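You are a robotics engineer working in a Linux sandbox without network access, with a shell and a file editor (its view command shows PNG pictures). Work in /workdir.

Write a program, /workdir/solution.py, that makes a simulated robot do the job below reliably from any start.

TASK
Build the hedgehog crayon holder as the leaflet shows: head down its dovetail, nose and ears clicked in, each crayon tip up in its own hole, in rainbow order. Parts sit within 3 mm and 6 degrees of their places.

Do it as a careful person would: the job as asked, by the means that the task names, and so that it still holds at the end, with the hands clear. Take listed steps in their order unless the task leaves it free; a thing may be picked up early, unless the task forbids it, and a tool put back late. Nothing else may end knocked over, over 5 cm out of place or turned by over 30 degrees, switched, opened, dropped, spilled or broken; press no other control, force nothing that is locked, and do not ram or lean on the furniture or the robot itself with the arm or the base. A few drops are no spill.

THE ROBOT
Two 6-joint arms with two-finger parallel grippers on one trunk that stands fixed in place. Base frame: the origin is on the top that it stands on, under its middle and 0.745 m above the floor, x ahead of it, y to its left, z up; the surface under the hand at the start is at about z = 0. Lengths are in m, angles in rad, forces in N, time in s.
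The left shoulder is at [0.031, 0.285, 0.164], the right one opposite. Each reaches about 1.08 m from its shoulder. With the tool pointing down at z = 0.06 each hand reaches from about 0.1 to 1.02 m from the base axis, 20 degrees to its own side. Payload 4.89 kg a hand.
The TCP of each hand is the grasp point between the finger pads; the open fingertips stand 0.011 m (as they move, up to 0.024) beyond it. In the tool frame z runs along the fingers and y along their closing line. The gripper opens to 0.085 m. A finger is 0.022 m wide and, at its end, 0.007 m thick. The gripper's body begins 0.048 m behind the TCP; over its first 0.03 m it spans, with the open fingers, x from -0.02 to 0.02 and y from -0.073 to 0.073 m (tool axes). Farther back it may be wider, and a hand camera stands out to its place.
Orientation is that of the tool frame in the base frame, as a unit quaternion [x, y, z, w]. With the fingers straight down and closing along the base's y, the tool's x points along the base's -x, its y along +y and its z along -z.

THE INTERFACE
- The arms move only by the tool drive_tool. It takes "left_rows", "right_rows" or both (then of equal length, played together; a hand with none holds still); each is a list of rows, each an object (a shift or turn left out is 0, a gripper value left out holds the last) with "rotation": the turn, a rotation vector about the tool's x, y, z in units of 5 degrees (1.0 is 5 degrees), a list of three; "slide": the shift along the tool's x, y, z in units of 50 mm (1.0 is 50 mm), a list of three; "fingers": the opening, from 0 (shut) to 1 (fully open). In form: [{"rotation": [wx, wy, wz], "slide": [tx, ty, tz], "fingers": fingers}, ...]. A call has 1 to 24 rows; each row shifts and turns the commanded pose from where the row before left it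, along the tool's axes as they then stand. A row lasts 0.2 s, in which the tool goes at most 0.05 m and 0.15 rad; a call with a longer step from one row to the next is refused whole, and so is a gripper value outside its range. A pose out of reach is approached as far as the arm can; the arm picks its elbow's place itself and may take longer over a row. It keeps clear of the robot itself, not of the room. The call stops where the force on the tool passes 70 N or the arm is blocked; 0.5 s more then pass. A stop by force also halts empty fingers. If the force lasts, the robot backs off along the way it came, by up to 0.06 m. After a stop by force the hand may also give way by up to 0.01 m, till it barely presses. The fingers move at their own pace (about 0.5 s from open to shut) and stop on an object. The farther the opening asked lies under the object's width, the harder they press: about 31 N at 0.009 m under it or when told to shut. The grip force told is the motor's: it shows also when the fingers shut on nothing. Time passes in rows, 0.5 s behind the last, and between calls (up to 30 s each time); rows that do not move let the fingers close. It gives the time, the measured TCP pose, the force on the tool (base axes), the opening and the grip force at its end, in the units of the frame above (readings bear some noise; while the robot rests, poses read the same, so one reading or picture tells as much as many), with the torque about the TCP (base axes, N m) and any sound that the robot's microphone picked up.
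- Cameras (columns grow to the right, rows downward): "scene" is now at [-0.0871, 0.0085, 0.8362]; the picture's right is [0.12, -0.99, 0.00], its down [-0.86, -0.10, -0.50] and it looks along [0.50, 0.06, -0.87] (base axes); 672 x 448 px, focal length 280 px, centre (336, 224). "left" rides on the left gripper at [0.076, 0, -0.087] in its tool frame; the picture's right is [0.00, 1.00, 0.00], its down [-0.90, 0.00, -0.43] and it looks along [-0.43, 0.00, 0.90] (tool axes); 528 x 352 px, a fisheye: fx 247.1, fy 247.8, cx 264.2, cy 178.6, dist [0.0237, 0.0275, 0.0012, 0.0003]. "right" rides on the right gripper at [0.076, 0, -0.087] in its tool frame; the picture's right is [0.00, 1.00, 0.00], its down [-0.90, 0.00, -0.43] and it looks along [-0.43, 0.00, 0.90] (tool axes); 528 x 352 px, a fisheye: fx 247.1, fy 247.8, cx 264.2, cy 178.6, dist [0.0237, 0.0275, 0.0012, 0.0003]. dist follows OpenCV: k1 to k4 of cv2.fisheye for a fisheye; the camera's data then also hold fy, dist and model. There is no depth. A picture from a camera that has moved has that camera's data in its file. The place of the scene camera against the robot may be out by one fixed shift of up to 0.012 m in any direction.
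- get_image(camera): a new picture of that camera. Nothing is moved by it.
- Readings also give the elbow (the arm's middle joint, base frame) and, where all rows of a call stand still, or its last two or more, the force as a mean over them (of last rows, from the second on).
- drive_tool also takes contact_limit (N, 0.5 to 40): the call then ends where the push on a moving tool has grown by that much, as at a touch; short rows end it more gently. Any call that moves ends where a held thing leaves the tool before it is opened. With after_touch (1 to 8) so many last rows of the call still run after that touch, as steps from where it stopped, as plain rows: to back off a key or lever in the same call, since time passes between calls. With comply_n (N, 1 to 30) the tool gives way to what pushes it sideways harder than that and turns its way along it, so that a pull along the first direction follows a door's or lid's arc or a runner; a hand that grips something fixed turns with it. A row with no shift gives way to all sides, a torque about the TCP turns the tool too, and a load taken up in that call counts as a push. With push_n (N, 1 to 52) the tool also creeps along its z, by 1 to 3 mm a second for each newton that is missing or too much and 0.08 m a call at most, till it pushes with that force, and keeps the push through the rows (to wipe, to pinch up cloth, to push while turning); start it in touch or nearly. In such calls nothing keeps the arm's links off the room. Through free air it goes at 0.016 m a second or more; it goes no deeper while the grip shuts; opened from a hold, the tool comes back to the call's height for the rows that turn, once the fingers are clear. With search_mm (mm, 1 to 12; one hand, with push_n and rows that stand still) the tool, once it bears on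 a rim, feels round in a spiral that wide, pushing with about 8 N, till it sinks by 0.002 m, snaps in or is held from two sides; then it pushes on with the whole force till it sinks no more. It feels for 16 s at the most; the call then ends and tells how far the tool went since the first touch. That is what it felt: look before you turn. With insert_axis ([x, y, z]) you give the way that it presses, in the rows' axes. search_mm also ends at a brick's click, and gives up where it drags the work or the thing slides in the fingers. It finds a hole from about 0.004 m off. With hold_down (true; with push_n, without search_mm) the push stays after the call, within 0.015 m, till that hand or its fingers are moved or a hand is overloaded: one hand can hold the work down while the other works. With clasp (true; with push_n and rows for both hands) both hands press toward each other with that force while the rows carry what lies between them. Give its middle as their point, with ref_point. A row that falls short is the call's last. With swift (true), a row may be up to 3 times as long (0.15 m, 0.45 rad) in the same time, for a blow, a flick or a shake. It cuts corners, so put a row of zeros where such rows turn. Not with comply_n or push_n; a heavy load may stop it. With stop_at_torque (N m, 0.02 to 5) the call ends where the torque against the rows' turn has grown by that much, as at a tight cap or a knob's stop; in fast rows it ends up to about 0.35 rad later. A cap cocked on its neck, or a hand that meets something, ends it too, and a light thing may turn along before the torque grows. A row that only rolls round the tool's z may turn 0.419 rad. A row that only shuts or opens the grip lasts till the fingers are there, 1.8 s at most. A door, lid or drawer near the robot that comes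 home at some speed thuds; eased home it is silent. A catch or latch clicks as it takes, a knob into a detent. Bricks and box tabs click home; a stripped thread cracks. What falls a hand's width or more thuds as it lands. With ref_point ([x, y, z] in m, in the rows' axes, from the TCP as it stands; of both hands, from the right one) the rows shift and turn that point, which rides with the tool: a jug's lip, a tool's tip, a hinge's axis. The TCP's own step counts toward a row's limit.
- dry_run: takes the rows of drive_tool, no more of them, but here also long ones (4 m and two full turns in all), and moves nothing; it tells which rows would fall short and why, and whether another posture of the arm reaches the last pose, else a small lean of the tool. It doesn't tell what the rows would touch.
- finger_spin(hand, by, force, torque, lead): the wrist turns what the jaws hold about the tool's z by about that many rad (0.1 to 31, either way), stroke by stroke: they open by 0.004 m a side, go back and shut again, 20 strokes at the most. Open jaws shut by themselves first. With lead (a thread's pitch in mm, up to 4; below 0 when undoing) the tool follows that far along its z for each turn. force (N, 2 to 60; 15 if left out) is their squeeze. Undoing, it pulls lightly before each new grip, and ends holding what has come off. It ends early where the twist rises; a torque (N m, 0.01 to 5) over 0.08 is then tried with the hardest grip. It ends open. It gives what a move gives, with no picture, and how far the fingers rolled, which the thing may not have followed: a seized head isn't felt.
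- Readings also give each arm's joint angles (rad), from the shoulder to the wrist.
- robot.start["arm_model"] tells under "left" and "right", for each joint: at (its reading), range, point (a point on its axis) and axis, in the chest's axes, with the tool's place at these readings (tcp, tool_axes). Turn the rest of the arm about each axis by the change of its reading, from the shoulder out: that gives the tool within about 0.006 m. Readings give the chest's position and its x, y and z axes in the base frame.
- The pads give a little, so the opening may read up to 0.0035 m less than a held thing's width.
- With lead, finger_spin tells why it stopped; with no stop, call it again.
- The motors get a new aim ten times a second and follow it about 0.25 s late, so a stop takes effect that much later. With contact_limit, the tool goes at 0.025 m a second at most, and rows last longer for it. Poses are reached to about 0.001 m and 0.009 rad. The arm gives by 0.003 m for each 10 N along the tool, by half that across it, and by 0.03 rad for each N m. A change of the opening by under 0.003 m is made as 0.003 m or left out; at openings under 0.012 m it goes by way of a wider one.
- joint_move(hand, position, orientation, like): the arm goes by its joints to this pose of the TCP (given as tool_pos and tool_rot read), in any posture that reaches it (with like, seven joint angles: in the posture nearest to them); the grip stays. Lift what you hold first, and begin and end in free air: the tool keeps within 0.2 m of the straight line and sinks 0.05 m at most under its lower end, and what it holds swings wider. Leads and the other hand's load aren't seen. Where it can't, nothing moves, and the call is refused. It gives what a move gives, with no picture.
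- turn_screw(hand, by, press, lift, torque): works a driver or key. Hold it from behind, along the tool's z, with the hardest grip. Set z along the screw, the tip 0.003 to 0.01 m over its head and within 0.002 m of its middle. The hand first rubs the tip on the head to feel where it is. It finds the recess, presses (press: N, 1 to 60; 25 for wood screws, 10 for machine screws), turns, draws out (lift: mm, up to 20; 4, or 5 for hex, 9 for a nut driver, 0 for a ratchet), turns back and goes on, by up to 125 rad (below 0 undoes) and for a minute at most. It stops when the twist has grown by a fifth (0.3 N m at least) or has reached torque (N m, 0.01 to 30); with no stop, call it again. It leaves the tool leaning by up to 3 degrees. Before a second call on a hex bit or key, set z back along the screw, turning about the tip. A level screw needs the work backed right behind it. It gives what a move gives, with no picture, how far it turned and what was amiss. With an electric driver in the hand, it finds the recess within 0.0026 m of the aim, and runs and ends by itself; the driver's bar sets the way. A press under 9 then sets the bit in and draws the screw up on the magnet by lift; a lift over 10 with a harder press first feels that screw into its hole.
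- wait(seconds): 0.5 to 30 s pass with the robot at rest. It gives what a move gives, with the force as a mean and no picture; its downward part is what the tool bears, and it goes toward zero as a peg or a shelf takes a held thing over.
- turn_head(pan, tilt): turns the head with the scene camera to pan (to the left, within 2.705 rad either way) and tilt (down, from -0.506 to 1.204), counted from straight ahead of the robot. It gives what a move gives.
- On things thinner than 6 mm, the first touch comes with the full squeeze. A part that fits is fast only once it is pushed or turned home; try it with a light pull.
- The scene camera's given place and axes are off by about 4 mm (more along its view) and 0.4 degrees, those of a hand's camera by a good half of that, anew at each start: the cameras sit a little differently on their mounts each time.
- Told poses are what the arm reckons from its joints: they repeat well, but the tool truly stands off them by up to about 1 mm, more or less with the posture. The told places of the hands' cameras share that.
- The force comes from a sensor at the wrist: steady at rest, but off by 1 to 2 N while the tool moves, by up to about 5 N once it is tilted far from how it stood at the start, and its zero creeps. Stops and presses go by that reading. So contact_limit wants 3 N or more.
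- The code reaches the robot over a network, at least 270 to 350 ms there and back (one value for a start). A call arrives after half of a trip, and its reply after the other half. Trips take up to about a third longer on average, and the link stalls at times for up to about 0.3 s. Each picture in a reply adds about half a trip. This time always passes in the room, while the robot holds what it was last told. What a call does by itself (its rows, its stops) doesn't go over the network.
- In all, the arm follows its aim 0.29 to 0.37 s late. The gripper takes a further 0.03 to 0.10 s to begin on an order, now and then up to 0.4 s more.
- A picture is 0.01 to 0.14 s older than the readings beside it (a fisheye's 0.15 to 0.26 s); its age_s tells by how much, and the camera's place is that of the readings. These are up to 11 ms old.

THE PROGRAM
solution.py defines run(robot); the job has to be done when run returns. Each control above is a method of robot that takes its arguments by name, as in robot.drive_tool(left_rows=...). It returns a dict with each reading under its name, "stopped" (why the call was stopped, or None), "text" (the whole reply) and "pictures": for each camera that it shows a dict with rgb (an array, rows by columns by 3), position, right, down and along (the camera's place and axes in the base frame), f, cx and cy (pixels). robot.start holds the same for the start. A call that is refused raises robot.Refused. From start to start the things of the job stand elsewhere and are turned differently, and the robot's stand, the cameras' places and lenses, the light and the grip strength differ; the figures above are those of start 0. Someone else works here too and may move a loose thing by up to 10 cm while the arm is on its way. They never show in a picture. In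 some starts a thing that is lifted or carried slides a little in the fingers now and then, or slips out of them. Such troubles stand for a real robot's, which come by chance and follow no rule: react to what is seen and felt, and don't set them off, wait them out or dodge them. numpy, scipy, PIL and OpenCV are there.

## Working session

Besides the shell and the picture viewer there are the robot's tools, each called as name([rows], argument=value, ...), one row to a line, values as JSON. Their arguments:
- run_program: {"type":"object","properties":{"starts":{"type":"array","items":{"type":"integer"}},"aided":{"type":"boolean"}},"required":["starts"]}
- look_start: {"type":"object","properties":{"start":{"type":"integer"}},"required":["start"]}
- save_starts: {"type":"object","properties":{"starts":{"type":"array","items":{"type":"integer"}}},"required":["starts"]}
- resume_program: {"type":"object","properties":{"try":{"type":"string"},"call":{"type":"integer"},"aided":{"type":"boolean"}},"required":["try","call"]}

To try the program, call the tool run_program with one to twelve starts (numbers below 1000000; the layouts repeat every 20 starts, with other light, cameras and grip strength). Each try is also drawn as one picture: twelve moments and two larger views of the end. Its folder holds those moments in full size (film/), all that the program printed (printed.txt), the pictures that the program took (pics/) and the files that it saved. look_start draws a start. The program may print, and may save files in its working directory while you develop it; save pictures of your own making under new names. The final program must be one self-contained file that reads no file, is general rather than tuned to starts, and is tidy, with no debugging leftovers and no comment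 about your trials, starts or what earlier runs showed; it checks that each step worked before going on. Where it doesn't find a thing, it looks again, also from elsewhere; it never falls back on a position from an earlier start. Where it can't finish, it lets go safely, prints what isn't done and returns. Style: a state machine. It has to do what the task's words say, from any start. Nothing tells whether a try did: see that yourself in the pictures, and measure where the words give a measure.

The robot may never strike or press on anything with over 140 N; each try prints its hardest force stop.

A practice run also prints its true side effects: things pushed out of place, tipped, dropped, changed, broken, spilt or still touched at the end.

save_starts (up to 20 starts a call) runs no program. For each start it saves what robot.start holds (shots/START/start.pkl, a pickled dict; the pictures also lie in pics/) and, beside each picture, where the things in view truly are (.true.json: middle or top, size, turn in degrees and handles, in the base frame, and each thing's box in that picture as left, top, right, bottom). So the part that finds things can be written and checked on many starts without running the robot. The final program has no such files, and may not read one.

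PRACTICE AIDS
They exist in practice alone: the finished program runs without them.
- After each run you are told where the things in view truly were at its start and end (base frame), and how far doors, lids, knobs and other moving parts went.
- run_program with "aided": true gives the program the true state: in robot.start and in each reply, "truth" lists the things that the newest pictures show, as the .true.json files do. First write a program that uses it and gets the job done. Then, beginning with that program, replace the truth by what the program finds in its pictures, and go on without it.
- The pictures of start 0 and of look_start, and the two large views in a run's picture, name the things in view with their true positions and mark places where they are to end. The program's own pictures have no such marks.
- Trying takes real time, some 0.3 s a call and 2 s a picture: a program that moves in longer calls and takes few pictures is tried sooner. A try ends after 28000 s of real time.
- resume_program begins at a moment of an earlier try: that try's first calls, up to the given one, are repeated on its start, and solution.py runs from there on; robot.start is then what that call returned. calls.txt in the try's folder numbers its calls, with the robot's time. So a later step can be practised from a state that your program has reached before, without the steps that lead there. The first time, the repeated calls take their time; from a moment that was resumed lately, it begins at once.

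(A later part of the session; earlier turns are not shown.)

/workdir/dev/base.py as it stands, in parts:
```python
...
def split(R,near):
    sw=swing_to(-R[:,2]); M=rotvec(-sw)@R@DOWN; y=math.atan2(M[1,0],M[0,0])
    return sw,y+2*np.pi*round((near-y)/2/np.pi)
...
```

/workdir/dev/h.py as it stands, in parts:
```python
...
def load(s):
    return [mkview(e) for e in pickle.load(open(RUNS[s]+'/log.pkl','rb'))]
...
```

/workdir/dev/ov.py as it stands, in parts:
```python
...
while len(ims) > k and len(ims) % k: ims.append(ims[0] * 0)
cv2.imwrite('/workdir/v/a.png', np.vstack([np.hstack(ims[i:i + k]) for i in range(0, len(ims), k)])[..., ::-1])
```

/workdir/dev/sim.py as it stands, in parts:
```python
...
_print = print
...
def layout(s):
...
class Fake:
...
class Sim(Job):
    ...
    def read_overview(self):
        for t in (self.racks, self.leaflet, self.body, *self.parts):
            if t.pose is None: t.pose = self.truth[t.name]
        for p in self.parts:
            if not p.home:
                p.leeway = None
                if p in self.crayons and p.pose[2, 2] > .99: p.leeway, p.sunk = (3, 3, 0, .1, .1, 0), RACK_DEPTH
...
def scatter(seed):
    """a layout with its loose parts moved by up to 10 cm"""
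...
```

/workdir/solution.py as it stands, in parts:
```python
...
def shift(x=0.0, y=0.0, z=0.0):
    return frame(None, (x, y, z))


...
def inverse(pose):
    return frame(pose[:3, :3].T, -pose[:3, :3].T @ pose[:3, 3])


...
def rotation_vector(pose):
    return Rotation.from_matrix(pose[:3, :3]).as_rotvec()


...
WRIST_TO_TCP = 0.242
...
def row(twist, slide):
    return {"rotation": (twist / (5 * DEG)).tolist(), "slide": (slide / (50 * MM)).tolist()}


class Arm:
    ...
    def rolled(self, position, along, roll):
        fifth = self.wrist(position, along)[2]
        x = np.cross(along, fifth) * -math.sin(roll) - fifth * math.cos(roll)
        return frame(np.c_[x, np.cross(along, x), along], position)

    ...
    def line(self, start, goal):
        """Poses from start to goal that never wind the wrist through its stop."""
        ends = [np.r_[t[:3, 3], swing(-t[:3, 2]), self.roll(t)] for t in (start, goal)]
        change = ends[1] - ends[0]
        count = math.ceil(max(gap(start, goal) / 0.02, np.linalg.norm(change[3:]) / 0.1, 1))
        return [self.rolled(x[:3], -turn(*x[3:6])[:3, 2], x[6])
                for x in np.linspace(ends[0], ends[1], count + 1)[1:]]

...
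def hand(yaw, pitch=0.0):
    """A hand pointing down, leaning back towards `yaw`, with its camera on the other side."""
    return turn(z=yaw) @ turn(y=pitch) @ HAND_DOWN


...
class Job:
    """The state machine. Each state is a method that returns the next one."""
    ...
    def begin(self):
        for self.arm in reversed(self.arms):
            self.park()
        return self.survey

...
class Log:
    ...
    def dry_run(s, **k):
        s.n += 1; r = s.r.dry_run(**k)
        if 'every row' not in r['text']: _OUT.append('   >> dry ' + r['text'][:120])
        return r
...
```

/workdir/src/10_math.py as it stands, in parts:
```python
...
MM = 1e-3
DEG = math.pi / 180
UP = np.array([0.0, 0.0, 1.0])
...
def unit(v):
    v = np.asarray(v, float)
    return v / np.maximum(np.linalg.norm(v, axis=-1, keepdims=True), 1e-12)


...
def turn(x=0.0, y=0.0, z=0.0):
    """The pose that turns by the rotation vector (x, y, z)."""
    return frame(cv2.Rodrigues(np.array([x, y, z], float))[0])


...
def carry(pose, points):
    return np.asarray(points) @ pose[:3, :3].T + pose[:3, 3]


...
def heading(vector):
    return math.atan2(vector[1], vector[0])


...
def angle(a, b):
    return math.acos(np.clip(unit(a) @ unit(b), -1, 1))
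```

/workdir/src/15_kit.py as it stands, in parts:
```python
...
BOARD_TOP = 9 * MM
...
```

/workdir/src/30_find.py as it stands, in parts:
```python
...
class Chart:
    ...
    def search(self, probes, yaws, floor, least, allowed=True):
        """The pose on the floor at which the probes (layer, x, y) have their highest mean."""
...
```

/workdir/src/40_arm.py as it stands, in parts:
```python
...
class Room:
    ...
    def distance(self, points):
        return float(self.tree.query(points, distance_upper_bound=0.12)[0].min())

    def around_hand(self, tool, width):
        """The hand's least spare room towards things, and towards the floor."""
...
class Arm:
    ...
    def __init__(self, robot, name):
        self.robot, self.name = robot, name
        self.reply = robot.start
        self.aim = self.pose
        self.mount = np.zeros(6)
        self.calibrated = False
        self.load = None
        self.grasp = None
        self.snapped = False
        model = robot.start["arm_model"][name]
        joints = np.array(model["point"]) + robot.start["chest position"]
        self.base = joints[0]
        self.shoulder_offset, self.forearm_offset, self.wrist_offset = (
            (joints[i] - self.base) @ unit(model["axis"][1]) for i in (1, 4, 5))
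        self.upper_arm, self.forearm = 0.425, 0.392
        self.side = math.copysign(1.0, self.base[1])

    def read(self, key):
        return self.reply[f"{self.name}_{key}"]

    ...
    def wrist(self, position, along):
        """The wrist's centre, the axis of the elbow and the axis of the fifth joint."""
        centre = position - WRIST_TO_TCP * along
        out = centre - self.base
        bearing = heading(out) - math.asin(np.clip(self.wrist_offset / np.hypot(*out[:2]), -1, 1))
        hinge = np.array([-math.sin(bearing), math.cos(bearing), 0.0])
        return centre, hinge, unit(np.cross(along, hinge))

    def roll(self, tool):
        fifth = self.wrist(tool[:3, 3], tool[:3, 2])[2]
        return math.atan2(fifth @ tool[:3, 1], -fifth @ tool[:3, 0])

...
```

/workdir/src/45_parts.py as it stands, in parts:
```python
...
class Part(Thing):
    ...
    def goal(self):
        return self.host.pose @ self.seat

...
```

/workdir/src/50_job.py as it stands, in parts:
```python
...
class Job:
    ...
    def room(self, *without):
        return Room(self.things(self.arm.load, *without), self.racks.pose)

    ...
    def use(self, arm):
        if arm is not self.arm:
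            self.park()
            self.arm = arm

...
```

```bash
cd /workdir && cat > dev/o3.py <<'EOF'
exec(open('/workdir/dev/sim.py').read().split("if __name__")[0])
def why(arm, tool, room):
    links = arm.links(tool)
    if links is None:
        centre, hinge, fifth = arm.wrist(tool[:3, 3], tool[:3, 2])
        return 'roll' if abs(arm.roll(tool)) > arm.ROLL_LIMIT else 'reach'
    if links[:, 2].min() < arm.LINK_ROOM + BOARD_TOP: return 'low'
    if np.linalg.norm(links[:, :2], axis=1).min() < arm.MAST_ROOM: return 'mast'
    if np.linalg.norm(links[:, :2] - arm.base[:2] * (1, -1), axis=1).min() < arm.OTHER_ARM_ROOM: return 'other'
    if room.distance(links) < arm.LINK_ROOM: return 'link'
    return 'ok'
def state(s, home):
    j = Sim(Fake(s)); j.truth = layout(s); j.read_overview()
    for p in j.parts[:home]: p.pose = p.goal; p.home = True
    return j
if __name__ == '__main__':
  for s in (11, 0, 10, 4):
    j = state(s, 3); p = j.parts[3]; room = j.room(p); _print(s, p.goal[:3, 3])
    for spin in sorted(p.spins):
        tool = p.goal @ turn(z=spin) @ p.fitting_holds[0].pose
        _print('%4d' % round(spin / DEG), 'back %4d' % (heading(-tool[:3, 2]) / DEG), np.array([room.around_hand(tool, w) for w in (.014, .021)]).min(axis=0) / MM, [(why(a, tool, room), round(a.roll(tool), 2)) for a in j.arms])
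EOF
python dev/o3.py; python - <<'EOF'
import pickle, pprint
d=pickle.load(open('/workdir/shots/0/start.pkl','rb')); pprint.pprint(d['arm_model']['left'], width=200, compact=True)
EOF
```

```text
11 [0.301 0.102 0.049]
-150 back  -60 [-3.542 35.391] [('ok', -2.86), ('ok', -1.47)]
-120 back  -29 [-4.022 35.391] [('roll', 3.11), ('ok', -2.06)]
 -90 back    0 [-3.6   35.391] [('ok', 2.8), ('ok', -2.52)]
 -60 back   29 [-3.981 35.391] [('ok', 2.45), ('ok', -2.9)]
 -30 back   59 [-2.948 35.391] [('ok', 2.02), ('roll', 3.05)]
   0 back   89 [-2.852 35.391] [('reach', 1.43), ('other', 2.69)]
  30 back  119 [-1.082 35.391] [('reach', 0.68), ('other', 2.27)]
  60 back  149 [-1.593 35.391] [('reach', -0.08), ('other', 1.73)]
  90 back  180 [-3.6   35.391] [('reach', -0.79), ('ok', 1.07)]
 120 back -150 [-3.395 35.391] [('ok', -1.48), ('ok', 0.43)]
 150 back -120 [-3.584 35.391] [('ok', -2.07), ('ok', -0.17)]
 180 back  -90 [-3.432 35.391] [('ok', -2.51), ('ok', -0.8)]
0 [0.351 0.052 0.049]
-150 back  -60 [-3.542 35.391] [('ok', -2.87), ('ok', -1.64)]
-120 back  -29 [-4.022 35.391] [('roll', 3.09), ('ok', -2.2)]
 -90 back    0 [-3.6   35.391] [('ok', 2.76), ('ok', -2.63)]
 -60 back   29 [-3.981 35.391] [('ok', 2.38), ('roll', -2.98)]
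 -30 back   59 [-2.948 35.391] [('ok', 1.9), ('ok', 2.97)]
   0 back   89 [-2.852 35.391] [('ok', 1.27), ('ok', 2.6)]
  30 back  119 [-1.082 35.391] [('reach', 0.56), ('ok', 2.16)]
  60 back  149 [-1.593 35.391] [('ok', -0.11), ('ok', 1.58)]
  90 back  180 [-3.6   35.391] [('ok', -0.77), ('ok', 0.92)]
 120 back -150 [-3.395 35.391] [('ok', -1.45), ('ok', 0.29)]
 150 back -120 [-3.584 35.391] [('ok', -2.05), ('ok', -0.32)]
 180 back  -90 [-3.432 35.391] [('ok', -2.51), ('ok', -0.97)]
10 [ 0.351 -0.048  0.049]
-150 back  -60 [-3.542 35.391] [('ok', -2.96), ('ok', -1.89)]
-120 back  -29 [-4.022 35.391] [('roll', 2.99), ('ok', -2.38)]
 -90 back    0 [-3.6   35.391] [('ok', 2.63), ('ok', -2.75)]
 -60 back   29 [-3.981 35.391] [('ok', 2.2), ('roll', -3.08)]
 -30 back   59 [-2.948 35.391] [('ok', 1.65), ('ok', 2.88)]
   0 back   89 [-2.852 35.391] [('ok', 0.98), ('ok', 2.51)]
  30 back  119 [-1.082 35.391] [('ok', 0.33), ('ok', 2.05)]
  60 back  149 [-1.593 35.391] [('ok', -0.28), ('ok', 1.46)]
  90 back  180 [-3.6   35.391] [('ok', -0.92), ('ok', 0.78)]
 120 back -150 [-3.395 35.391] [('ok', -1.58), ('ok', 0.12)]
 150 back -120 [-3.584 35.391] [('ok', -2.15), ('reach', -0.55)]
 180 back  -90 [-3.432 35.391] [('ok', -2.6), ('ok', -1.26)]
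4 [0.351 0.152 0.049]
-150 back  -60 [-3.542 35.391] [('ok', -2.75), ('ok', -1.44)]
-120 back  -29 [-4.022 35.391] [('roll', -3.07), ('ok', -2.04)]
 -90 back    0 [-3.6   35.391] [('ok', 2.91), ('ok', -2.52)]
 -60 back   29 [-3.981 35.391] [('ok', 2.58), ('ok', -2.9)]
 -30 back   59 [-2.948 35.391] [('ok', 2.19), ('roll', 3.04)]
   0 back   89 [-2.852 35.391] [('reach', 1.67), ('ok', 2.67)]
  30 back  119 [-1.082 35.391] [('reach', 0.96), ('other', 2.24)]
  60 back  149 [-1.593 35.391] [('reach', 0.18), ('other', 1.68)]
  90 back  180 [-3.6   35.391] [('reach', -0.55), ('other', 1.02)]
 120 back -150 [-3.395 35.391] [('ok', -1.26), ('ok', 0.4)]
 150 back -120 [-3.584 35.391] [('ok', -1.89), ('ok', -0.17)]
 180 back  -90 [-3.432 35.391] [('ok', -2.38), ('ok', -0.78)]
{'at': [0.20909, 0.04224, 0.0, 1.46625, 1.50849, 1.57062, 0.20839],
 'axis': [[0.0, 0.0, -1.0], [0.2076, 0.9782, 0.0], [0.0, 0.0, 0.0], [0.2076, 0.9782, 0.0], [-0.2076, -0.9782, 0.0], [0.9782, -0.2076, 0.0001], [0.0, 0.0002, 1.0]],
 'point': [[0.06, 0.42, 0.0], [0.0313, 0.285, 0.0], [0.0313, 0.285, 0.0], [0.0761, 0.4094, 0.4247], [0.4588, 0.3282, 0.4491], [0.4324, 0.204, 0.4491], [0.5302, 0.1832, 0.3491]],
 'range': [[-2.96706, 2.96706], [-1.65806, 1.95477], [0.0, 0.0], [0.03491, 2.86234], [-1.15192, 4.76475], [-2.96706, 2.96706], [-3.05433, 3.05433]],
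 'slides': [False, False, False, False, False, False, False],
 'tcp': [0.5303, 0.1832, 0.2071],
 'tool_axes': [[-1.0, 0.0008, 0.0], [0.0008, 1.0, -0.0002], [0.0, -0.0002, -1.0]]}
```

View /workdir/start0/pics/000_scene.png

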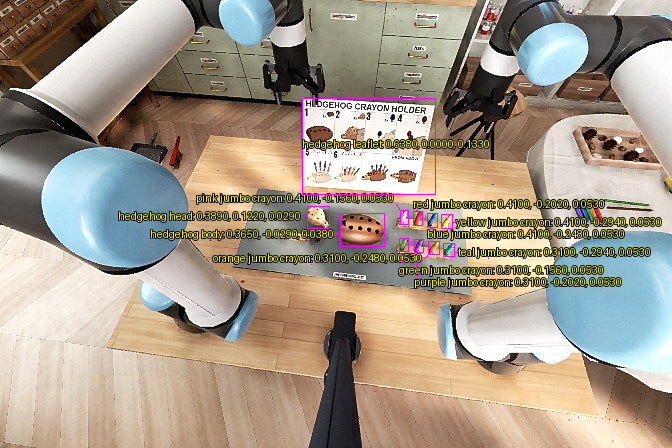

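```bash
cd /workdir && sed -i 's/tool = p.goal @ turn(z=spin) @ p.fitting_holds\[0\].pose/tool = p.goal @ turn(z=spin) @ shift(z=.005) @ p.fitting_holds[0].pose/; s/for s in (11, 0, 10, 4)/for s in (11, 10, 4)/' dev/o3.py && python dev/o3.py
```

```text
11 [0.301 0.102 0.049]
-150 back  -60 [-3.525 40.391] [('ok', -2.86), ('ok', -1.47)]
-120 back  -29 [-3.613 40.391] [('roll', 3.11), ('ok', -2.06)]
 -90 back    0 [-3.6   40.391] [('ok', 2.8), ('ok', -2.52)]
 -60 back   29 [-2.689 40.391] [('ok', 2.45), ('ok', -2.9)]
 -30 back   59 [-1.542 40.391] [('ok', 2.02), ('roll', 3.05)]
   0 back   89 [ 1.244 40.391] [('reach', 1.43), ('other', 2.69)]
  30 back  119 [ 2.491 40.391] [('reach', 0.68), ('other', 2.27)]
  60 back  149 [ 2.334 40.391] [('reach', -0.08), ('other', 1.73)]
  90 back  180 [-2.437 40.391] [('ok', -0.79), ('ok', 1.07)]
 120 back -150 [-3.395 40.391] [('ok', -1.48), ('ok', 0.43)]
 150 back -120 [-3.301 40.391] [('ok', -2.07), ('ok', -0.17)]
 180 back  -90 [-3.332 40.391] [('ok', -2.51), ('ok', -0.8)]
10 [ 0.351 -0.048  0.049]
-150 back  -60 [-3.525 40.391] [('ok', -2.96), ('ok', -1.89)]
-120 back  -29 [-3.613 40.391] [('roll', 2.99), ('ok', -2.38)]
 -90 back    0 [-3.6   40.391] [('ok', 2.63), ('ok', -2.75)]
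 -60 back   29 [-2.689 40.391] [('ok', 2.2), ('roll', -3.08)]
 -30 back   59 [-1.542 40.391] [('ok', 1.65), ('ok', 2.88)]
   0 back   89 [ 1.244 40.391] [('ok', 0.98), ('ok', 2.51)]
  30 back  119 [ 2.491 40.391] [('ok', 0.33), ('ok', 2.05)]
  60 back  149 [ 2.334 40.391] [('ok', -0.28), ('ok', 1.46)]
  90 back  180 [-2.437 40.391] [('ok', -0.92), ('ok', 0.78)]
 120 back -150 [-3.395 40.391] [('ok', -1.58), ('ok', 0.12)]
 150 back -120 [-3.301 40.391] [('ok', -2.15), ('reach', -0.55)]
 180 back  -90 [-3.332 40.391] [('ok', -2.6), ('ok', -1.26)]
4 [0.351 0.152 0.049]
-150 back  -60 [-3.525 40.391] [('ok', -2.75), ('ok', -1.44)]
-120 back  -29 [-3.613 40.391] [('roll', -3.07), ('ok', -2.04)]
 -90 back    0 [-3.6   40.391] [('ok', 2.91), ('ok', -2.52)]
 -60 back   29 [-2.689 40.391] [('ok', 2.58), ('ok', -2.9)]
 -30 back   59 [-1.542 40.391] [('ok', 2.19), ('roll', 3.04)]
   0 back   89 [ 1.244 40.391] [('reach', 1.67), ('ok', 2.67)]
  30 back  119 [ 2.491 40.391] [('reach', 0.96), ('other', 2.24)]
  60 back  149 [ 2.334 40.391] [('reach', 0.18), ('other', 1.68)]
  90 back  180 [-2.437 40.391] [('reach', -0.55), ('other', 1.02)]
 120 back -150 [-3.395 40.391] [('ok', -1.26), ('ok', 0.4)]
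 150 back -120 [-3.301 40.391] [('ok', -1.89), ('ok', -0.17)]
 180 back  -90 [-3.332 40.391] [('ok', -2.38), ('ok', -0.78)]
```

```bash
cd /workdir && cat > dev/x_reach.py <<'EOF'

def run(robot):
    import pickle
    j = Job(robot); j.begin(); rng = np.random.default_rng(int(abs(robot.start['left_tool_pos'][0]) * 1e4)); out = []
    for i in range(500):
        arm = j.arms[i % 2]; own = rng.random() < 0.65
        while True:
            p = np.array([rng.uniform(.15, .45), arm.side * (1 if own else -1) * rng.uniform(.0, .5), rng.choice([.02, .05, .08, .15, .25])])
            lean = rng.choice([0, 0, 20, 35, 45, 55]) * DEG
            along = hand(rng.uniform(0, 7), lean)[:3, 2]
            c = p - WRIST_TO_TCP * along
            d = np.hypot(*(c - arm.base * ((1, 1, 1) if own else (1, -1, 1)))[:2])
            if 0.16 < d < 0.36: break
        tool = arm.rolled(p, along, rng.uniform(-2.9, 2.9))
        over = shift(z=max(0, 0.2 - p[2])) @ tool
        a, b = arm.line(arm.aim, over), arm.line(over, tool)
        poses = [arm.aim] + a[::-math.ceil(len(a) / 18)][::-1] + b[::-math.ceil(len(b) / 4)][::-1]
        steps = [inverse(x) @ y for x, y in zip(poses, poses[1:])]
        try: t = robot.dry_run(**{arm.name + '_rows': [row(rotation_vector(s), s[:3, 3]) for s in steps]})['text']
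        except Exception as e: t = 'EXC ' + str(e)
        out.append((arm.name, own, poses, t))
    pickle.dump((out, [a.pose for a in j.arms]), open('reach.pkl', 'wb'))
EOF
(cat src/*.py | grep -v '# DBG$'; cat dev/x_reach.py) > solution.py
```

```text
(no output)
```

run_program(starts=[0,1], aided=true)

```text
start 0: the program ran to its end; ended at 194 s after 504 calls; force stops 0; side effects: none; picture: runs/024_start0/film.png
truly, at the start (base frame, m): hedgehog head middle [0.389, 0.122, 0.029], turned 57.0 degrees; red jumbo crayon middle [0.41, -0.202, 0.053], turned -90.0 degrees; orange jumbo crayon middle [0.31, -0.248, 0.053], turned -90.0 degrees; yellow jumbo crayon middle [0.41, -0.294, 0.053], turned -90.0 degrees; green jumbo crayon middle [0.31, -0.156, 0.053], turned -90.0 degrees; teal jumbo crayon middle [0.31, -0.294, 0.053], turned -90.0 degrees; blue jumbo crayon middle [0.41, -0.248, 0.053], turned -90.0 degrees; purple jumbo crayon middle [0.31, -0.202, 0.053], turned -90.0 degrees; pink jumbo crayon middle [0.41, -0.156, 0.053], turned -90.0 degrees; hedgehog nose middle [0.305, 0.341, 0.016], turned 93.0 degrees; hedgehog ear middle [0.313, 0.114, 0.016], turned 139.0 degrees; hedgehog ear middle [0.48, 0.18, 0.016], turned -58.0 degrees; hedgehog leaflet middle [0.638, 0.0, 0.133], turned -89.0 degrees; hedgehog body middle [0.365, -0.029, 0.038], turned -90.0 degrees
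truly, at the end (base frame, m): hedgehog head middle [0.389, 0.122, 0.029], turned 57.0 degrees; red jumbo crayon middle [0.41, -0.202, 0.053], turned -90.0 degrees; orange jumbo crayon middle [0.31, -0.248, 0.053], turned -90.0 degrees; yellow jumbo crayon middle [0.41, -0.294, 0.053], turned -90.0 degrees; green jumbo crayon middle [0.31, -0.156, 0.053], turned -90.0 degrees; teal jumbo crayon middle [0.31, -0.294, 0.053], turned -90.0 degrees; blue jumbo crayon middle [0.41, -0.248, 0.053], turned -90.0 degrees; purple jumbo crayon middle [0.31, -0.202, 0.053], turned -90.0 degrees; pink jumbo crayon middle [0.41, -0.156, 0.053], turned -90.0 degrees; hedgehog nose middle [0.305, 0.341, 0.016], turned 93.0 degrees; hedgehog ear middle [0.313, 0.114, 0.016], turned 139.0 degrees; hedgehog ear middle [0.48, 0.18, 0.016], turned -58.0 degrees

start 1: the program ran to its end; ended at 184 s after 504 calls; force stops 0; side effects: none; picture: runs/024_start1/film.png
truly, at the start (base frame, m): hedgehog head middle [0.324, 0.201, 0.029], turned -40.0 degrees; red jumbo crayon middle [0.36, -0.202, 0.053], turned -90.0 degrees; orange jumbo crayon middle [0.26, -0.248, 0.053], turned -90.0 degrees; yellow jumbo crayon middle [0.36, -0.294, 0.053], turned -90.0 degrees; green jumbo crayon middle [0.26, -0.156, 0.053], turned -90.0 degrees; teal jumbo crayon middle [0.26, -0.294, 0.053], turned -90.0 degrees; blue jumbo crayon middle [0.36, -0.248, 0.053], turned -90.0 degrees; purple jumbo crayon middle [0.26, -0.202, 0.053], turned -90.0 degrees; pink jumbo crayon middle [0.36, -0.156, 0.053], turned -90.0 degrees; hedgehog nose middle [0.255, 0.28, 0.016], turned -171.0 degrees; hedgehog ear middle [0.447, 0.001, 0.016], turned -110.0 degrees; hedgehog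 ear middle [0.325, 0.113, 0.016], turned -155.0 degrees; hedgehog leaflet middle [0.585, 0.0, 0.133], turned -90.0 degrees; hedgehog body middle [0.315, -0.029, 0.038], turned -90.0 degrees
truly, at the end (base frame, m): hedgehog head middle [0.324, 0.201, 0.029], turned -40.0 degrees; red jumbo crayon middle [0.36, -0.202, 0.053], turned -90.0 degrees; orange jumbo crayon middle [0.26, -0.248, 0.053], turned -90.0 degrees; yellow jumbo crayon middle [0.36, -0.294, 0.053], turned -90.0 degrees; green jumbo crayon middle [0.26, -0.156, 0.053], turned -90.0 degrees; teal jumbo crayon middle [0.26, -0.294, 0.053], turned -90.0 degrees; blue jumbo crayon middle [0.36, -0.248, 0.053], turned -90.0 degrees; purple jumbo crayon middle [0.26, -0.202, 0.053], turned -90.0 degrees; pink jumbo crayon middle [0.36, -0.156, 0.053], turned -90.0 degrees; hedgehog nose middle [0.255, 0.28, 0.016], turned -171.0 degrees; hedgehog ear middle [0.447, 0.001, 0.016], turned -110.0 degrees; hedgehog ear middle [0.325, 0.113, 0.016], turned -155.0 degrees
```

```bash
cd /workdir && cat > dev/o4.py <<'EOF'
exec(open('/workdir/dev/sim.py').read().split("if __name__")[0])
import re, collections
j = Sim(Fake(0)); A = {a.name: a for a in j.arms}
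D = sum((pickle.load(open(f, 'rb'))[0] for f in glob.glob('/workdir/runs/024*/reach.pkl')), [])
C = collections.Counter((own, re.sub(r'[-\d.]+', '#', t)[:230]) for n, own, P, t in D)
for k, v in C.most_common(14): _print(v, k)
_print(vars(A['left'])['shoulder_offset'], A['left'].forearm_offset, A['left'].wrist_offset)
EOF
python dev/o4.py
```

```text
460 (True, 'every row is in reach')
139 (False, 'every row is in reach')
17 (True, "left hand would fall short: row #, #, #, # (row #: the arm would meet the robot's body; short by # m and # rad; no clear posture reaches the last pose from here; it does with the tool turned by [#, #, #] rad about the base axes)")
14 (True, "left hand would fall short: row # (row #: the arm would meet the robot's body; short by # m and # rad; no clear posture reaches the last pose from here; it does with the tool turned by [#, #, #] rad about the base axes)")
13 (False, 'left hand would fall short: row #, #, # (row #: the arm would meet the other arm; short by # m and # rad; no clear posture reaches the last pose from here; it does with the tool turned by [#, #, #] rad about the base axes)')
12 (True, "left hand would fall short: row #, #, #, #, #, # (row #: the arm would meet the robot's body; short by # m and # rad; no clear posture reaches the last pose from here; it does with the tool turned by [#, #, #] rad about the base a")
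12 (False, 'right hand would fall short: row #, #, #, #, # (row #: the arm would meet the other arm; short by # m and # rad; no clear posture reaches the last pose from here)')
12 (True, "right hand would fall short: row #, # (row #: the arm would meet the robot's body; short by # m and # rad; no clear posture reaches the last pose from here; it does with the tool turned by [#, #, #] rad about the base axes)")
12 (True, "right hand would fall short: row #, #, #, #, # (row #: the arm would meet the robot's body; short by # m and # rad; no clear posture reaches the last pose from here; it does with the tool turned by [#, #, #] rad about the base axe")
11 (True, "right hand would fall short: row # (row #: the arm would meet the robot's body; short by # m and # rad; no clear posture reaches the last pose from here; it does with the tool turned by [#, #, #] rad about the base axes)")
11 (True, "left hand would fall short: row #, #, # (row #: the arm would meet the robot's body; short by # m and # rad; no clear posture reaches the last pose from here; it does with the tool turned by [#, #, #] rad about the base axes)")
11 (True, "left hand would fall short: row #, # (row #: the arm would meet the robot's body; short by # m and # rad; no clear posture reaches the last pose from here; it does with the tool turned by [#, #, #] rad about the base axes)")
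11 (False, 'left hand would fall short: row #, #, #, # (row #: the arm would meet the other arm; short by # m and # rad; no clear posture reaches the last pose from here; it does with the tool turned by [#, #, #] rad about the base axes)')
10 (False, 'left hand would fall short: row #, # (row #: the arm would meet the other arm; short by # m and # rad; no clear posture reaches the last pose from here; it does with the tool turned by [#, #, #] rad about the base axes)')
-0.13801698324185074 -0.007007974608295801 -0.13398276877958784
```

```bash
cd /workdir && cat > dev/o4.py <<'EOF'
exec(open('/workdir/dev/sim.py').read().split("if __name__")[0])
import re, collections
import matplotlib; matplotlib.use('Agg'); import matplotlib.pyplot as plt
j = Sim(Fake(0)); A = {a.name: a for a in j.arms}
D = sum((pickle.load(open(f, 'rb'))[0] for f in glob.glob('/workdir/runs/024*/reach.pkl')), [])
def feats(a, tool):
    centre, hinge, fifth = a.wrist(tool[:3, 3], tool[:3, 2]); knee = centre - .1 * fifth
    end = knee + (a.forearm_offset - a.wrist_offset) * hinge; start = a.base + a.forearm_offset * hinge; o = np.cross(hinge, UP)
    return (end - start) @ o, (end - start)[2], (centre - start) @ o, (centre - start)[2], (tool[:3, 3] - start) @ o, centre[0], centre[1] * a.side
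R = []
for n, own, P, t in D:
    m = re.search(r'fall short: row (\d+)', t); why = re.search(r'\(row \d+: ([^;]*)', t)
    k = int(m.group(1)) if m else len(P)
    for i, p in enumerate(P[1:k + 1], 1): R.append((own, n, why.group(1) if i == k else 'ok', feats(A[n], p)))
_print(collections.Counter((r[0], r[2]) for r in R))
fig, ax = plt.subplots(1, 3, figsize=(15, 5.5))
for w in sorted({r[2] for r in R}, key=lambda w: w != 'ok'):
    F = np.array([r[3] for r in R if r[0] and r[2] == w]); G = np.array([r[3] for r in R if not r[0] and r[2] == w]); k = dict(s=3 if w == 'ok' else 14, label=w[-22:])
    if len(F): ax[0].scatter(F[:, 0], F[:, 1], **k); ax[1].scatter(F[:, 2], F[:, 3], **k)
    if len(G): ax[2].scatter(G[:, 5], G[:, 6], **k)
ax[0].set_xlim(-.1, .3); ax[1].set_xlim(0, .35); ax[2].set_ylim(-.6, 0); ax[0].legend(); ax[2].legend()
for a, t in zip(ax, ('forearm end', 'wrist centre', 'wrist centre xy (other arm)')): a.grid(); a.set_title(t)
plt.tight_layout(); plt.savefig('/workdir/v/a.png', dpi=75)
EOF
python dev/o4.py
```

```text
Traceback (most recent call last):
  File "/workdir/dev/o4.py", line 3, in <module>
    import matplotlib; matplotlib.use('Agg'); import matplotlib.pyplot as plt
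    ^^^^^^^^^^^^^^^^^
ModuleNotFoundError: No module named 'matplotlib'
```

```bash
cd /workdir && python - <<'EOF'
s=open('dev/o4.py').read()
s=s.replace("import matplotlib; matplotlib.use('Agg'); import matplotlib.pyplot as plt\n","")
s=s[:s.index("fig, ax")]+'''
im = np.full((420, 1260, 3), 255, np.uint8); W = sorted({r[2] for r in R}, key=lambda w: w != 'ok'); col = [(0, 170, 0), (0, 0, 255), (255, 0, 0), (0, 160, 255), (200, 0, 200), (0, 0, 0), (200, 200, 0)]
_print(list(zip(W, col)))
def px(k, x, y): return (int(420 * k + (x - (-.1, 0, .05)[k]) * 1000), int(410 - (y - (-.05, -.05, -.45)[k]) * 1000))
for k in range(3):
    for g in np.arange(-.5, .5, .05):
        a = px(k, g, g)
        if 420 * k <= a[0] < 420 * k + 410: cv2.line(im, (a[0], 0), (a[0], 420), (220,) * 3); cv2.putText(im, '%.2f' % g, (a[0], 418), 0, .3, (0, 0, 0))
        cv2.line(im, (420 * k, a[1]), (420 * k + 410, a[1]), (220,) * 3); cv2.putText(im, '%.2f' % g, (420 * k, a[1]), 0, .3, (0, 0, 0))
for w, c in zip(W, col):
    for own, n, why, f in R:
        if why == w:
            for k in (0, 1) if own else (2,):
                p = px(k, *(f[0:2], f[2:4], f[5:7])[k])
                if 420 * k <= p[0] < 420 * k + 410: cv2.circle(im, p, 1 if w == 'ok' else 3, c, -1)
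cv2.imwrite('/workdir/v/a.png', im)
'''
open('dev/o4.py','w').write(s)
EOF
python dev/o4.py
```

```text
Counter({(True, 'ok'): 9909, (False, 'ok'): 5489, (True, "the arm would meet the robot's body"): 191, (False, 'the arm would meet the other arm'): 150, (False, 'joint 3 at its end (1 is at the shoulder)'): 55, (False, "the arm would meet the robot's body"): 3, (False, 'the arm is stretched'): 2})
[('ok', (0, 170, 0)), ('the arm is stretched', (0, 0, 255)), ('joint 3 at its end (1 is at the shoulder)', (255, 0, 0)), ('the arm would meet the other arm', (0, 160, 255)), ("the arm would meet the robot's body", (200, 0, 200))]
```

View /workdir/v/a.png

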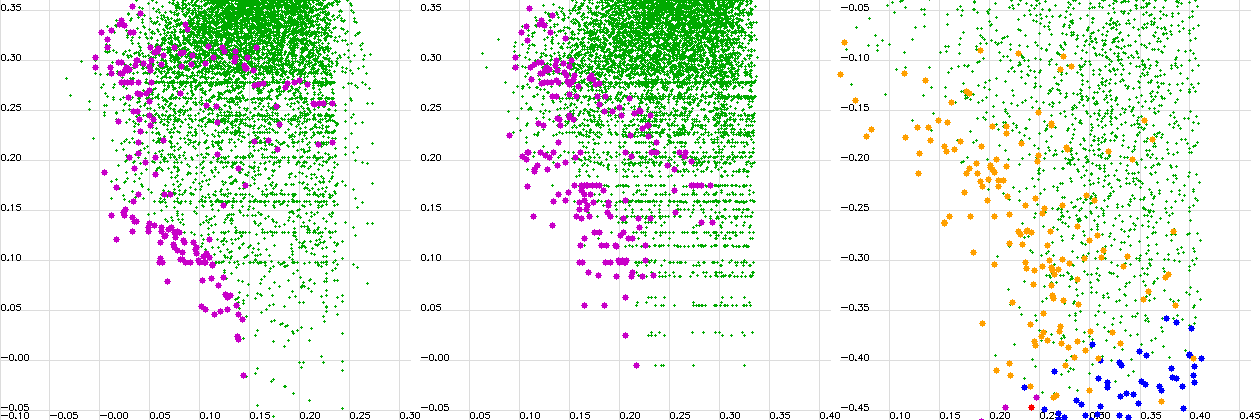

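```bash
cd /workdir && cat > dev/o5.py <<'EOF'
exec(open('/workdir/dev/sim.py').read().split("if __name__")[0])
import re, collections
from scipy.spatial.distance import cdist
j = Sim(Fake(0)); A = {a.name: a for a in j.arms}
F = [pickle.load(open(f, 'rb')) for f in glob.glob('/workdir/runs/024*/reach.pkl')]
D = sum((f[0] for f in F), []); PARK = dict(zip(('left', 'right'), F[0][1]))
def caps(a, tool):
    centre, hinge, fifth = a.wrist(tool[:3, 3], tool[:3, 2]); knee = centre - .1 * fifth
    end = knee + (a.forearm_offset - a.wrist_offset) * hinge; start = a.base + a.forearm_offset * hinge
    reach = np.linalg.norm(end - start)
    lift = math.acos(np.clip((reach ** 2 + a.upper_arm ** 2 - a.forearm ** 2) / (2 * reach * a.upper_arm), -1, 1))
    elbow = start + a.upper_arm * carry(turn(*(-lift * hinge)), unit(end - start)); off = (a.shoulder_offset - a.forearm_offset) * hinge
    c = dict(base=(a.base * (1, 1, 0), a.base), shoulder=(a.base, start + off), upper=(start + off, elbow + off), elbow=(elbow + off, elbow), fore=(elbow, end), w1=(end, knee), w2=(knee, centre), w3=(centre, centre + .1 * tool[:3, 2]),
             grip=(carry(tool, (0, 0, -.14)), tool[:3, 3]), cam=(carry(tool, (.04, 0, -.1)), carry(tool, (.08, 0, -.1))))
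    return {k: np.linspace(*v, 20) for k, v in c.items()}
MAST = np.linspace((0, 0, 0), (-.0, 0, .8), 40)
OTHER = {n: caps(A[n], PARK[n]) for n in A}
R = []
for n, own, P, t in D:
    m = re.search(r'fall short: row (\d+)', t); why = re.search(r'\(row \d+: ([^;]*)', t)
    k = int(m.group(1)) if m else len(P)
    for i, p in enumerate(P[1:k + 1], 1):
        if i < min(k, len(P)) - 6: continue
        c = caps(A[n], p); o = OTHER['left' if n == 'right' else 'right']; f = {}
        for x in ('fore', 'w1', 'w2', 'w3', 'grip', 'cam'):
            for y in ('base', 'shoulder', 'upper', 'fore'):
                if (x, y) not in (('fore', 'upper'), ('fore', 'fore'), ('w1', 'fore'), ('w2', 'fore')): f[x + '-' + y] = cdist(c[x], c[y]).min()
            f[x + '-mast'] = cdist(c[x], MAST).min()
        for x in c: f['O:' + x] = min(cdist(c[x], o[y]).min() for y in ('base', 'shoulder', 'upper', 'elbow', 'fore')); f['H:' + x] = min(cdist(c[x], o[y]).min() for y in ('w1', 'w2', 'w3', 'grip', 'cam'))
        R.append((why.group(1) if i == k else 'ok', f))
K = list(R[0][1]); X = np.array([[f[k] for k in K] for _, f in R]); Y = np.array([w for w, _ in R])
ok = X[Y == 'ok']; lim = np.quantile(ok, .0004, axis=0)
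for w in ("the arm would meet the robot's body", 'the arm would meet the other arm'):
    B = X[Y == w]; _print(w, len(B))
    for k, l, n in zip(K, lim, (B < lim + .003).sum(axis=0)):
        if n > 2: _print('   %-14s %.3f %d' % (k, l, n))
    _print('  unexplained at +3, +10, +20 mm', [int((~(B < lim + d).any(axis=1)).sum()) for d in (.003, .01, .02)])
EOF
python dev/o5.py
```

```text
the arm would meet the robot's body 194
   fore-base      0.149 69
   fore-shoulder  0.149 68
   fore-mast      0.107 4
   w1-base        0.149 69
   w1-shoulder    0.149 68
   w1-upper       0.137 68
   w2-base        0.200 70
   w2-shoulder    0.149 68
   w2-upper       0.137 68
   w3-base        0.201 11
   w3-shoulder    0.167 15
   w3-upper       0.161 12
   grip-base      0.121 8
   grip-shoulder  0.101 27
   grip-upper     0.102 30
   cam-base       0.127 3
   cam-shoulder   0.106 10
   cam-upper      0.106 8
   O:base         0.709 194
   H:base         1.007 194
   O:shoulder     0.576 36
   H:shoulder     0.879 40
   O:upper        0.266 3
   O:elbow        0.266 3
   H:fore         0.215 3
  unexplained at +3, +10, +20 mm [0, 0, 0]
the arm would meet the other arm 150
   w1-mast        0.046 3
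   w2-mast        0.046 3
   O:base         0.709 150
   H:base         1.007 150
   O:upper        0.266 3
   O:elbow        0.266 3
   O:fore         0.211 6
   H:fore         0.215 5
   O:w1           0.110 10
   H:w1           0.188 5
   O:w2           0.102 20
   O:w3           0.103 20
   H:w3           0.100 5
   O:grip         0.107 47
   H:grip         0.121 4
   O:cam          0.073 17
   H:cam          0.101 4
  unexplained at +3, +10, +20 mm [0, 0, 0]
```

```bash
cd /workdir && cat >> dev/o5.py <<'EOF'
_print('=====')
def test(L, name):
    f = lambda Z: np.any([Z[:, K.index(k)] < v for k, v in L.items()], axis=0)
    bad = np.isin(Y, ("the arm would meet the robot's body", 'the arm would meet the other arm'))
    _print(name, 'missed', int((~f(X[bad])).sum()), 'of', bad.sum(), 'ok refused %.3f' % f(ok).mean())
    for x, y in list(zip(X[bad][~f(X[bad])], Y[bad][~f(X[bad])]))[:8]: _print('    ', y[-10:], {k: round(v, 3) for k, v in zip(K, x) if v < .135})
for d in (0, .01, .02):
    L = {'w1-base': .15 + d}
    for x in ('w3', 'grip', 'cam'):
        for y in ('base', 'shoulder', 'upper'): L[x + '-' + y] = .11 + d
    for x in ('fore', 'w1', 'w2', 'w3', 'grip', 'cam'): L['O:' + x] = L['H:' + x] = .11 + d; L[x + '-mast'] = .08 + d
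    test(L, d)
EOF
python dev/o5.py | sed -n '/=====/,$p' | cut -c1-250
```

```text
=====
0 missed 136 of 344 ok refused 0.023
     bot's body {}
     bot's body {'fore-mast': np.float64(0.103), 'cam-shoulder': np.float64(0.129), 'cam-upper': np.float64(0.129)}
      other arm {'O:grip': np.float64(0.124)}
      other arm {'O:grip': np.float64(0.13)}
      other arm {'O:grip': np.float64(0.125), 'O:cam': np.float64(0.114)}
     bot's body {}
     bot's body {}
     bot's body {'grip-base': np.float64(0.113), 'grip-shoulder': np.float64(0.113), 'cam-base': np.float64(0.116), 'cam-shoulder': np.float64(0.111), 'cam-fore': np.float64(0.111)}
0.01 missed 97 of 344 ok refused 0.052
     bot's body {}
     bot's body {'fore-mast': np.float64(0.103), 'cam-shoulder': np.float64(0.129), 'cam-upper': np.float64(0.129)}
      other arm {'O:grip': np.float64(0.124)}
      other arm {'O:grip': np.float64(0.13)}
     bot's body {}
     bot's body {}
     bot's body {}
     bot's body {}
0.02 missed 62 of 344 ok refused 0.085
     bot's body {}
      other arm {'O:grip': np.float64(0.13)}
     bot's body {}
     bot's body {}
     bot's body {}
     bot's body {}
     bot's body {}
     bot's body {'fore-mast': np.float64(0.111)}
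```

```bash
cd /workdir && python - <<'EOF'
s=open('dev/o5.py').read()
s=s.replace("R.append((why.group(1) if i == k else 'ok', f))","R.append((why.group(1) if i == k else 'ok', f)); INFO.append((n[0], i, len(P) - 1, p[:3, 3], c['w2'][1], c['elbow'][0], round(A[n].roll(p), 1), round(angle(p[:3, 2], -UP) / DEG), re.search(r'short by ([^;]*)', t) and re.search(r'short by ([^;]*)', t).group(1)))").replace("R = []","R = []; INFO = []")
s+='''
_print('#####')
f = lambda Z: np.any([Z[:, K.index(k)] < v for k, v in L.items()], axis=0)
for i in np.flatnonzero((Y == "the arm would meet the robot's body") & ~f(X))[:30]: _print(*INFO[i], {k: float(round(v, 2)) for k, v in zip(K, X[i]) if v < .165 and 'upper' not in k})
'''
open('dev/o5.py','w').write(s)
EOF
python dev/o5.py | sed -n '/#####/,$p' | cut -c1-200
```

```text
#####
l 11 16 [0.25  0.439 0.222] [0.19  0.366 0.464] [-0.059  0.062  0.404] 1.8 0 0.016 m and 0.052 rad {'w3-fore': 0.16, 'grip-shoulder': 0.15}
r 10 15 [ 0.333 -0.443  0.213] [ 0.197 -0.374  0.423] [-0.059 -0.071  0.416] -1.5 18 0.005 m and 0.017 rad {'w3-fore': 0.16}
r 11 17 [ 0.391 -0.337  0.23 ] [ 0.196 -0.37   0.399] [-0.071 -0.076  0.417] -0.8 43 0.008 m and 0.035 rad {'w3-fore': 0.16, 'cam-shoulder': 0.15}
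r 11 13 [ 0.179 -0.268  0.14 ] [ 0.085 -0.281  0.382] [-0.308 -0.331  0.401] 1.2 0 0.05 m and 0.0 rad {'w3-fore': 0.16, 'grip-shoulder': 0.14, 'cam-shoulder': 0.15}
l 16 18 [0.308 0.424 0.125] [0.231 0.479 0.367] [0.088 0.136 0.508] 1.9 35 0.038 m and 0.0 rad {'w3-fore': 0.16, 'grip-shoulder': 0.14, 'cam-shoulder': 0.15}
l 13 15 [0.266 0.418 0.125] [0.193 0.357 0.367] [-0.105  0.102  0.431] 1.5 0 0.034 m and 0.0 rad {'w3-fore': 0.16, 'grip-shoulder': 0.16, 'cam-shoulder': 0.16}
r 11 16 [ 0.233 -0.487  0.212] [ 0.197 -0.399  0.454] [ 0.05  -0.035  0.391] 0.0 0 0.01 m and 0.087 rad {'fore-mast': 0.11, 'w3-fore': 0.16, 'grip-shoulder': 0.14, 'cam-shoulder': 0.16}
r 13 16 [ 0.239 -0.397  0.262] [ 0.167 -0.335  0.504] [-0.121 -0.084  0.397] 0.5 0 0.017 m and 0.105 rad {'w3-fore': 0.16, 'grip-shoulder': 0.16}
r 9 13 [ 0.244 -0.401  0.215] [ 0.172 -0.339  0.457] [-0.123 -0.081  0.391] 0.9 0 0.023 m and 0.175 rad {'w3-fore': 0.16, 'grip-shoulder': 0.14}
r 13 19 [ 0.2   -0.309  0.219] [ 0.107 -0.292  0.461] [-0.276 -0.22   0.381] 1.8 0 0.016 m and 0.052 rad {'w3-fore': 0.16, 'grip-shoulder': 0.13}
l 11 16 [0.243 0.457 0.212] [0.192 0.377 0.454] [-0.016  0.044  0.393] -1.4 0 0.018 m and 0.227 rad {'w3-fore': 0.16, 'grip-shoulder': 0.14}
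r 12 18 [ 0.338 -0.334  0.22 ] [ 0.192 -0.361  0.433] [-0.092 -0.084  0.416] -1.3 30 0.011 m and 0.035 rad {'w3-fore': 0.16, 'cam-shoulder': 0.16}
l 14 17 [0.257 0.368 0.163] [0.172 0.326 0.404] [-0.182  0.146  0.421] 1.8 0 0.004 m and 0.0 rad {'w3-fore': 0.16, 'grip-shoulder': 0.15}
l 11 16 [0.262 0.426 0.222] [0.193 0.361 0.464] [-0.092  0.088  0.421] 0.7 0 0.007 m and 0.0 rad {'w3-fore': 0.16, 'grip-shoulder': 0.16, 'cam-fore': 0.16}
l 6 18 [0.332 0.434 0.308] [0.188 0.36  0.512] [-0.076  0.079  0.418] 0.5 19 0.006 m and 0.035 rad {'w3-fore': 0.16}
r 5 14 [ 0.322 -0.372  0.28 ] [ 0.175 -0.341  0.492] [-0.122 -0.092  0.406] -1.0 19 0.004 m and 0.017 rad {'w3-fore': 0.16}
r 14 16 [ 0.222 -0.448  0.125] [ 0.148 -0.317  0.337] [-0.188 -0.106  0.364] 1.6 20 0.02 m and 0.0 rad {'w3-shoulder': 0.16, 'w3-fore': 0.16, 'grip-base': 0.16, 'grip-shoulder': 0.14, 'cam-shoulder': 
l 15 20 [0.245 0.466 0.216] [0.195 0.385 0.458] [-0.006  0.047  0.401] -0.8 0 0.009 m and 0.087 rad {'w3-fore': 0.16, 'grip-shoulder': 0.15}
r 11 14 [ 0.262 -0.429  0.2  ] [ 0.194 -0.363  0.442] [-0.089 -0.085  0.419] -1.1 0 0.007 m and 0.017 rad {'w3-fore': 0.16, 'grip-shoulder': 0.16}
r 15 19 [ 0.218 -0.331  0.209] [ 0.128 -0.301  0.451] [-0.243 -0.176  0.384] -2.0 0 0.014 m and 0.105 rad {'w3-fore': 0.16, 'grip-shoulder': 0.13}
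l 11 14 [0.323 0.369 0.2  ] [0.176 0.343 0.413] [-0.122  0.083  0.393] -1.3 20 0.021 m and 0.209 rad {'w3-fore': 0.16}
l 13 18 [0.23  0.358 0.219] [0.146 0.314 0.461] [-0.197  0.129  0.385] -1.8 0 0.005 m and 0.035 rad {'w3-fore': 0.16, 'grip-shoulder': 0.13}
l 15 16 [0.157 0.406 0.25 ] [0.114 0.282 0.474] [-0.28   0.306  0.431] 0.9 35 0.005 m and 0.035 rad {'w3-fore': 0.15, 'grip-base': 0.13, 'grip-shoulder': 0.13, 'grip-fore': 0.15, 'cam-fore': 0.1}
l 4 13 [0.317 0.421 0.288] [0.176 0.35  0.495] [-0.058  0.049  0.383] 0.8 20 0.021 m and 0.07 rad {'w3-fore': 0.16}
l 13 15 [0.239 0.353 0.14 ] [0.229 0.356 0.4  ] [-0.112  0.178  0.498] -1.6 20 0.053 m and 0.0 rad {'w3-fore': 0.16, 'grip-shoulder': 0.13}
l 12 15 [0.33 0.44 0.2 ] [0.194 0.378 0.413] [-0.031  0.051  0.399] -0.5 20 0.011 m and 0.105 rad {'w3-fore': 0.16}
l 14 16 [0.301 0.496 0.256] [0.195 0.367 0.455] [-0.076  0.079  0.419] 2.0 19 0.005 m and 0.035 rad {'w3-fore': 0.16}
r 12 15 [ 0.168 -0.259  0.163] [ 0.075 -0.279  0.404] [-0.314 -0.36   0.401] 1.5 0 0.033 m and 0.0 rad {'w3-fore': 0.16, 'grip-shoulder': 0.14}
l 13 18 [0.254 0.449 0.219] [0.195 0.375 0.461] [-0.047  0.064  0.412] -0.6 0 0.007 m and 0.052 rad {'w3-fore': 0.16, 'grip-shoulder': 0.15}
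r 17 19 [ 0.191 -0.398  0.14 ] [ 0.094 -0.277  0.349] [-0.287 -0.345  0.435] 2.3 35 0.054 m and 0.0 rad {'w3-fore': 0.14, 'grip-base': 0.13, 'grip-shoulder': 0.13, 'grip-fore': 0.15}
```

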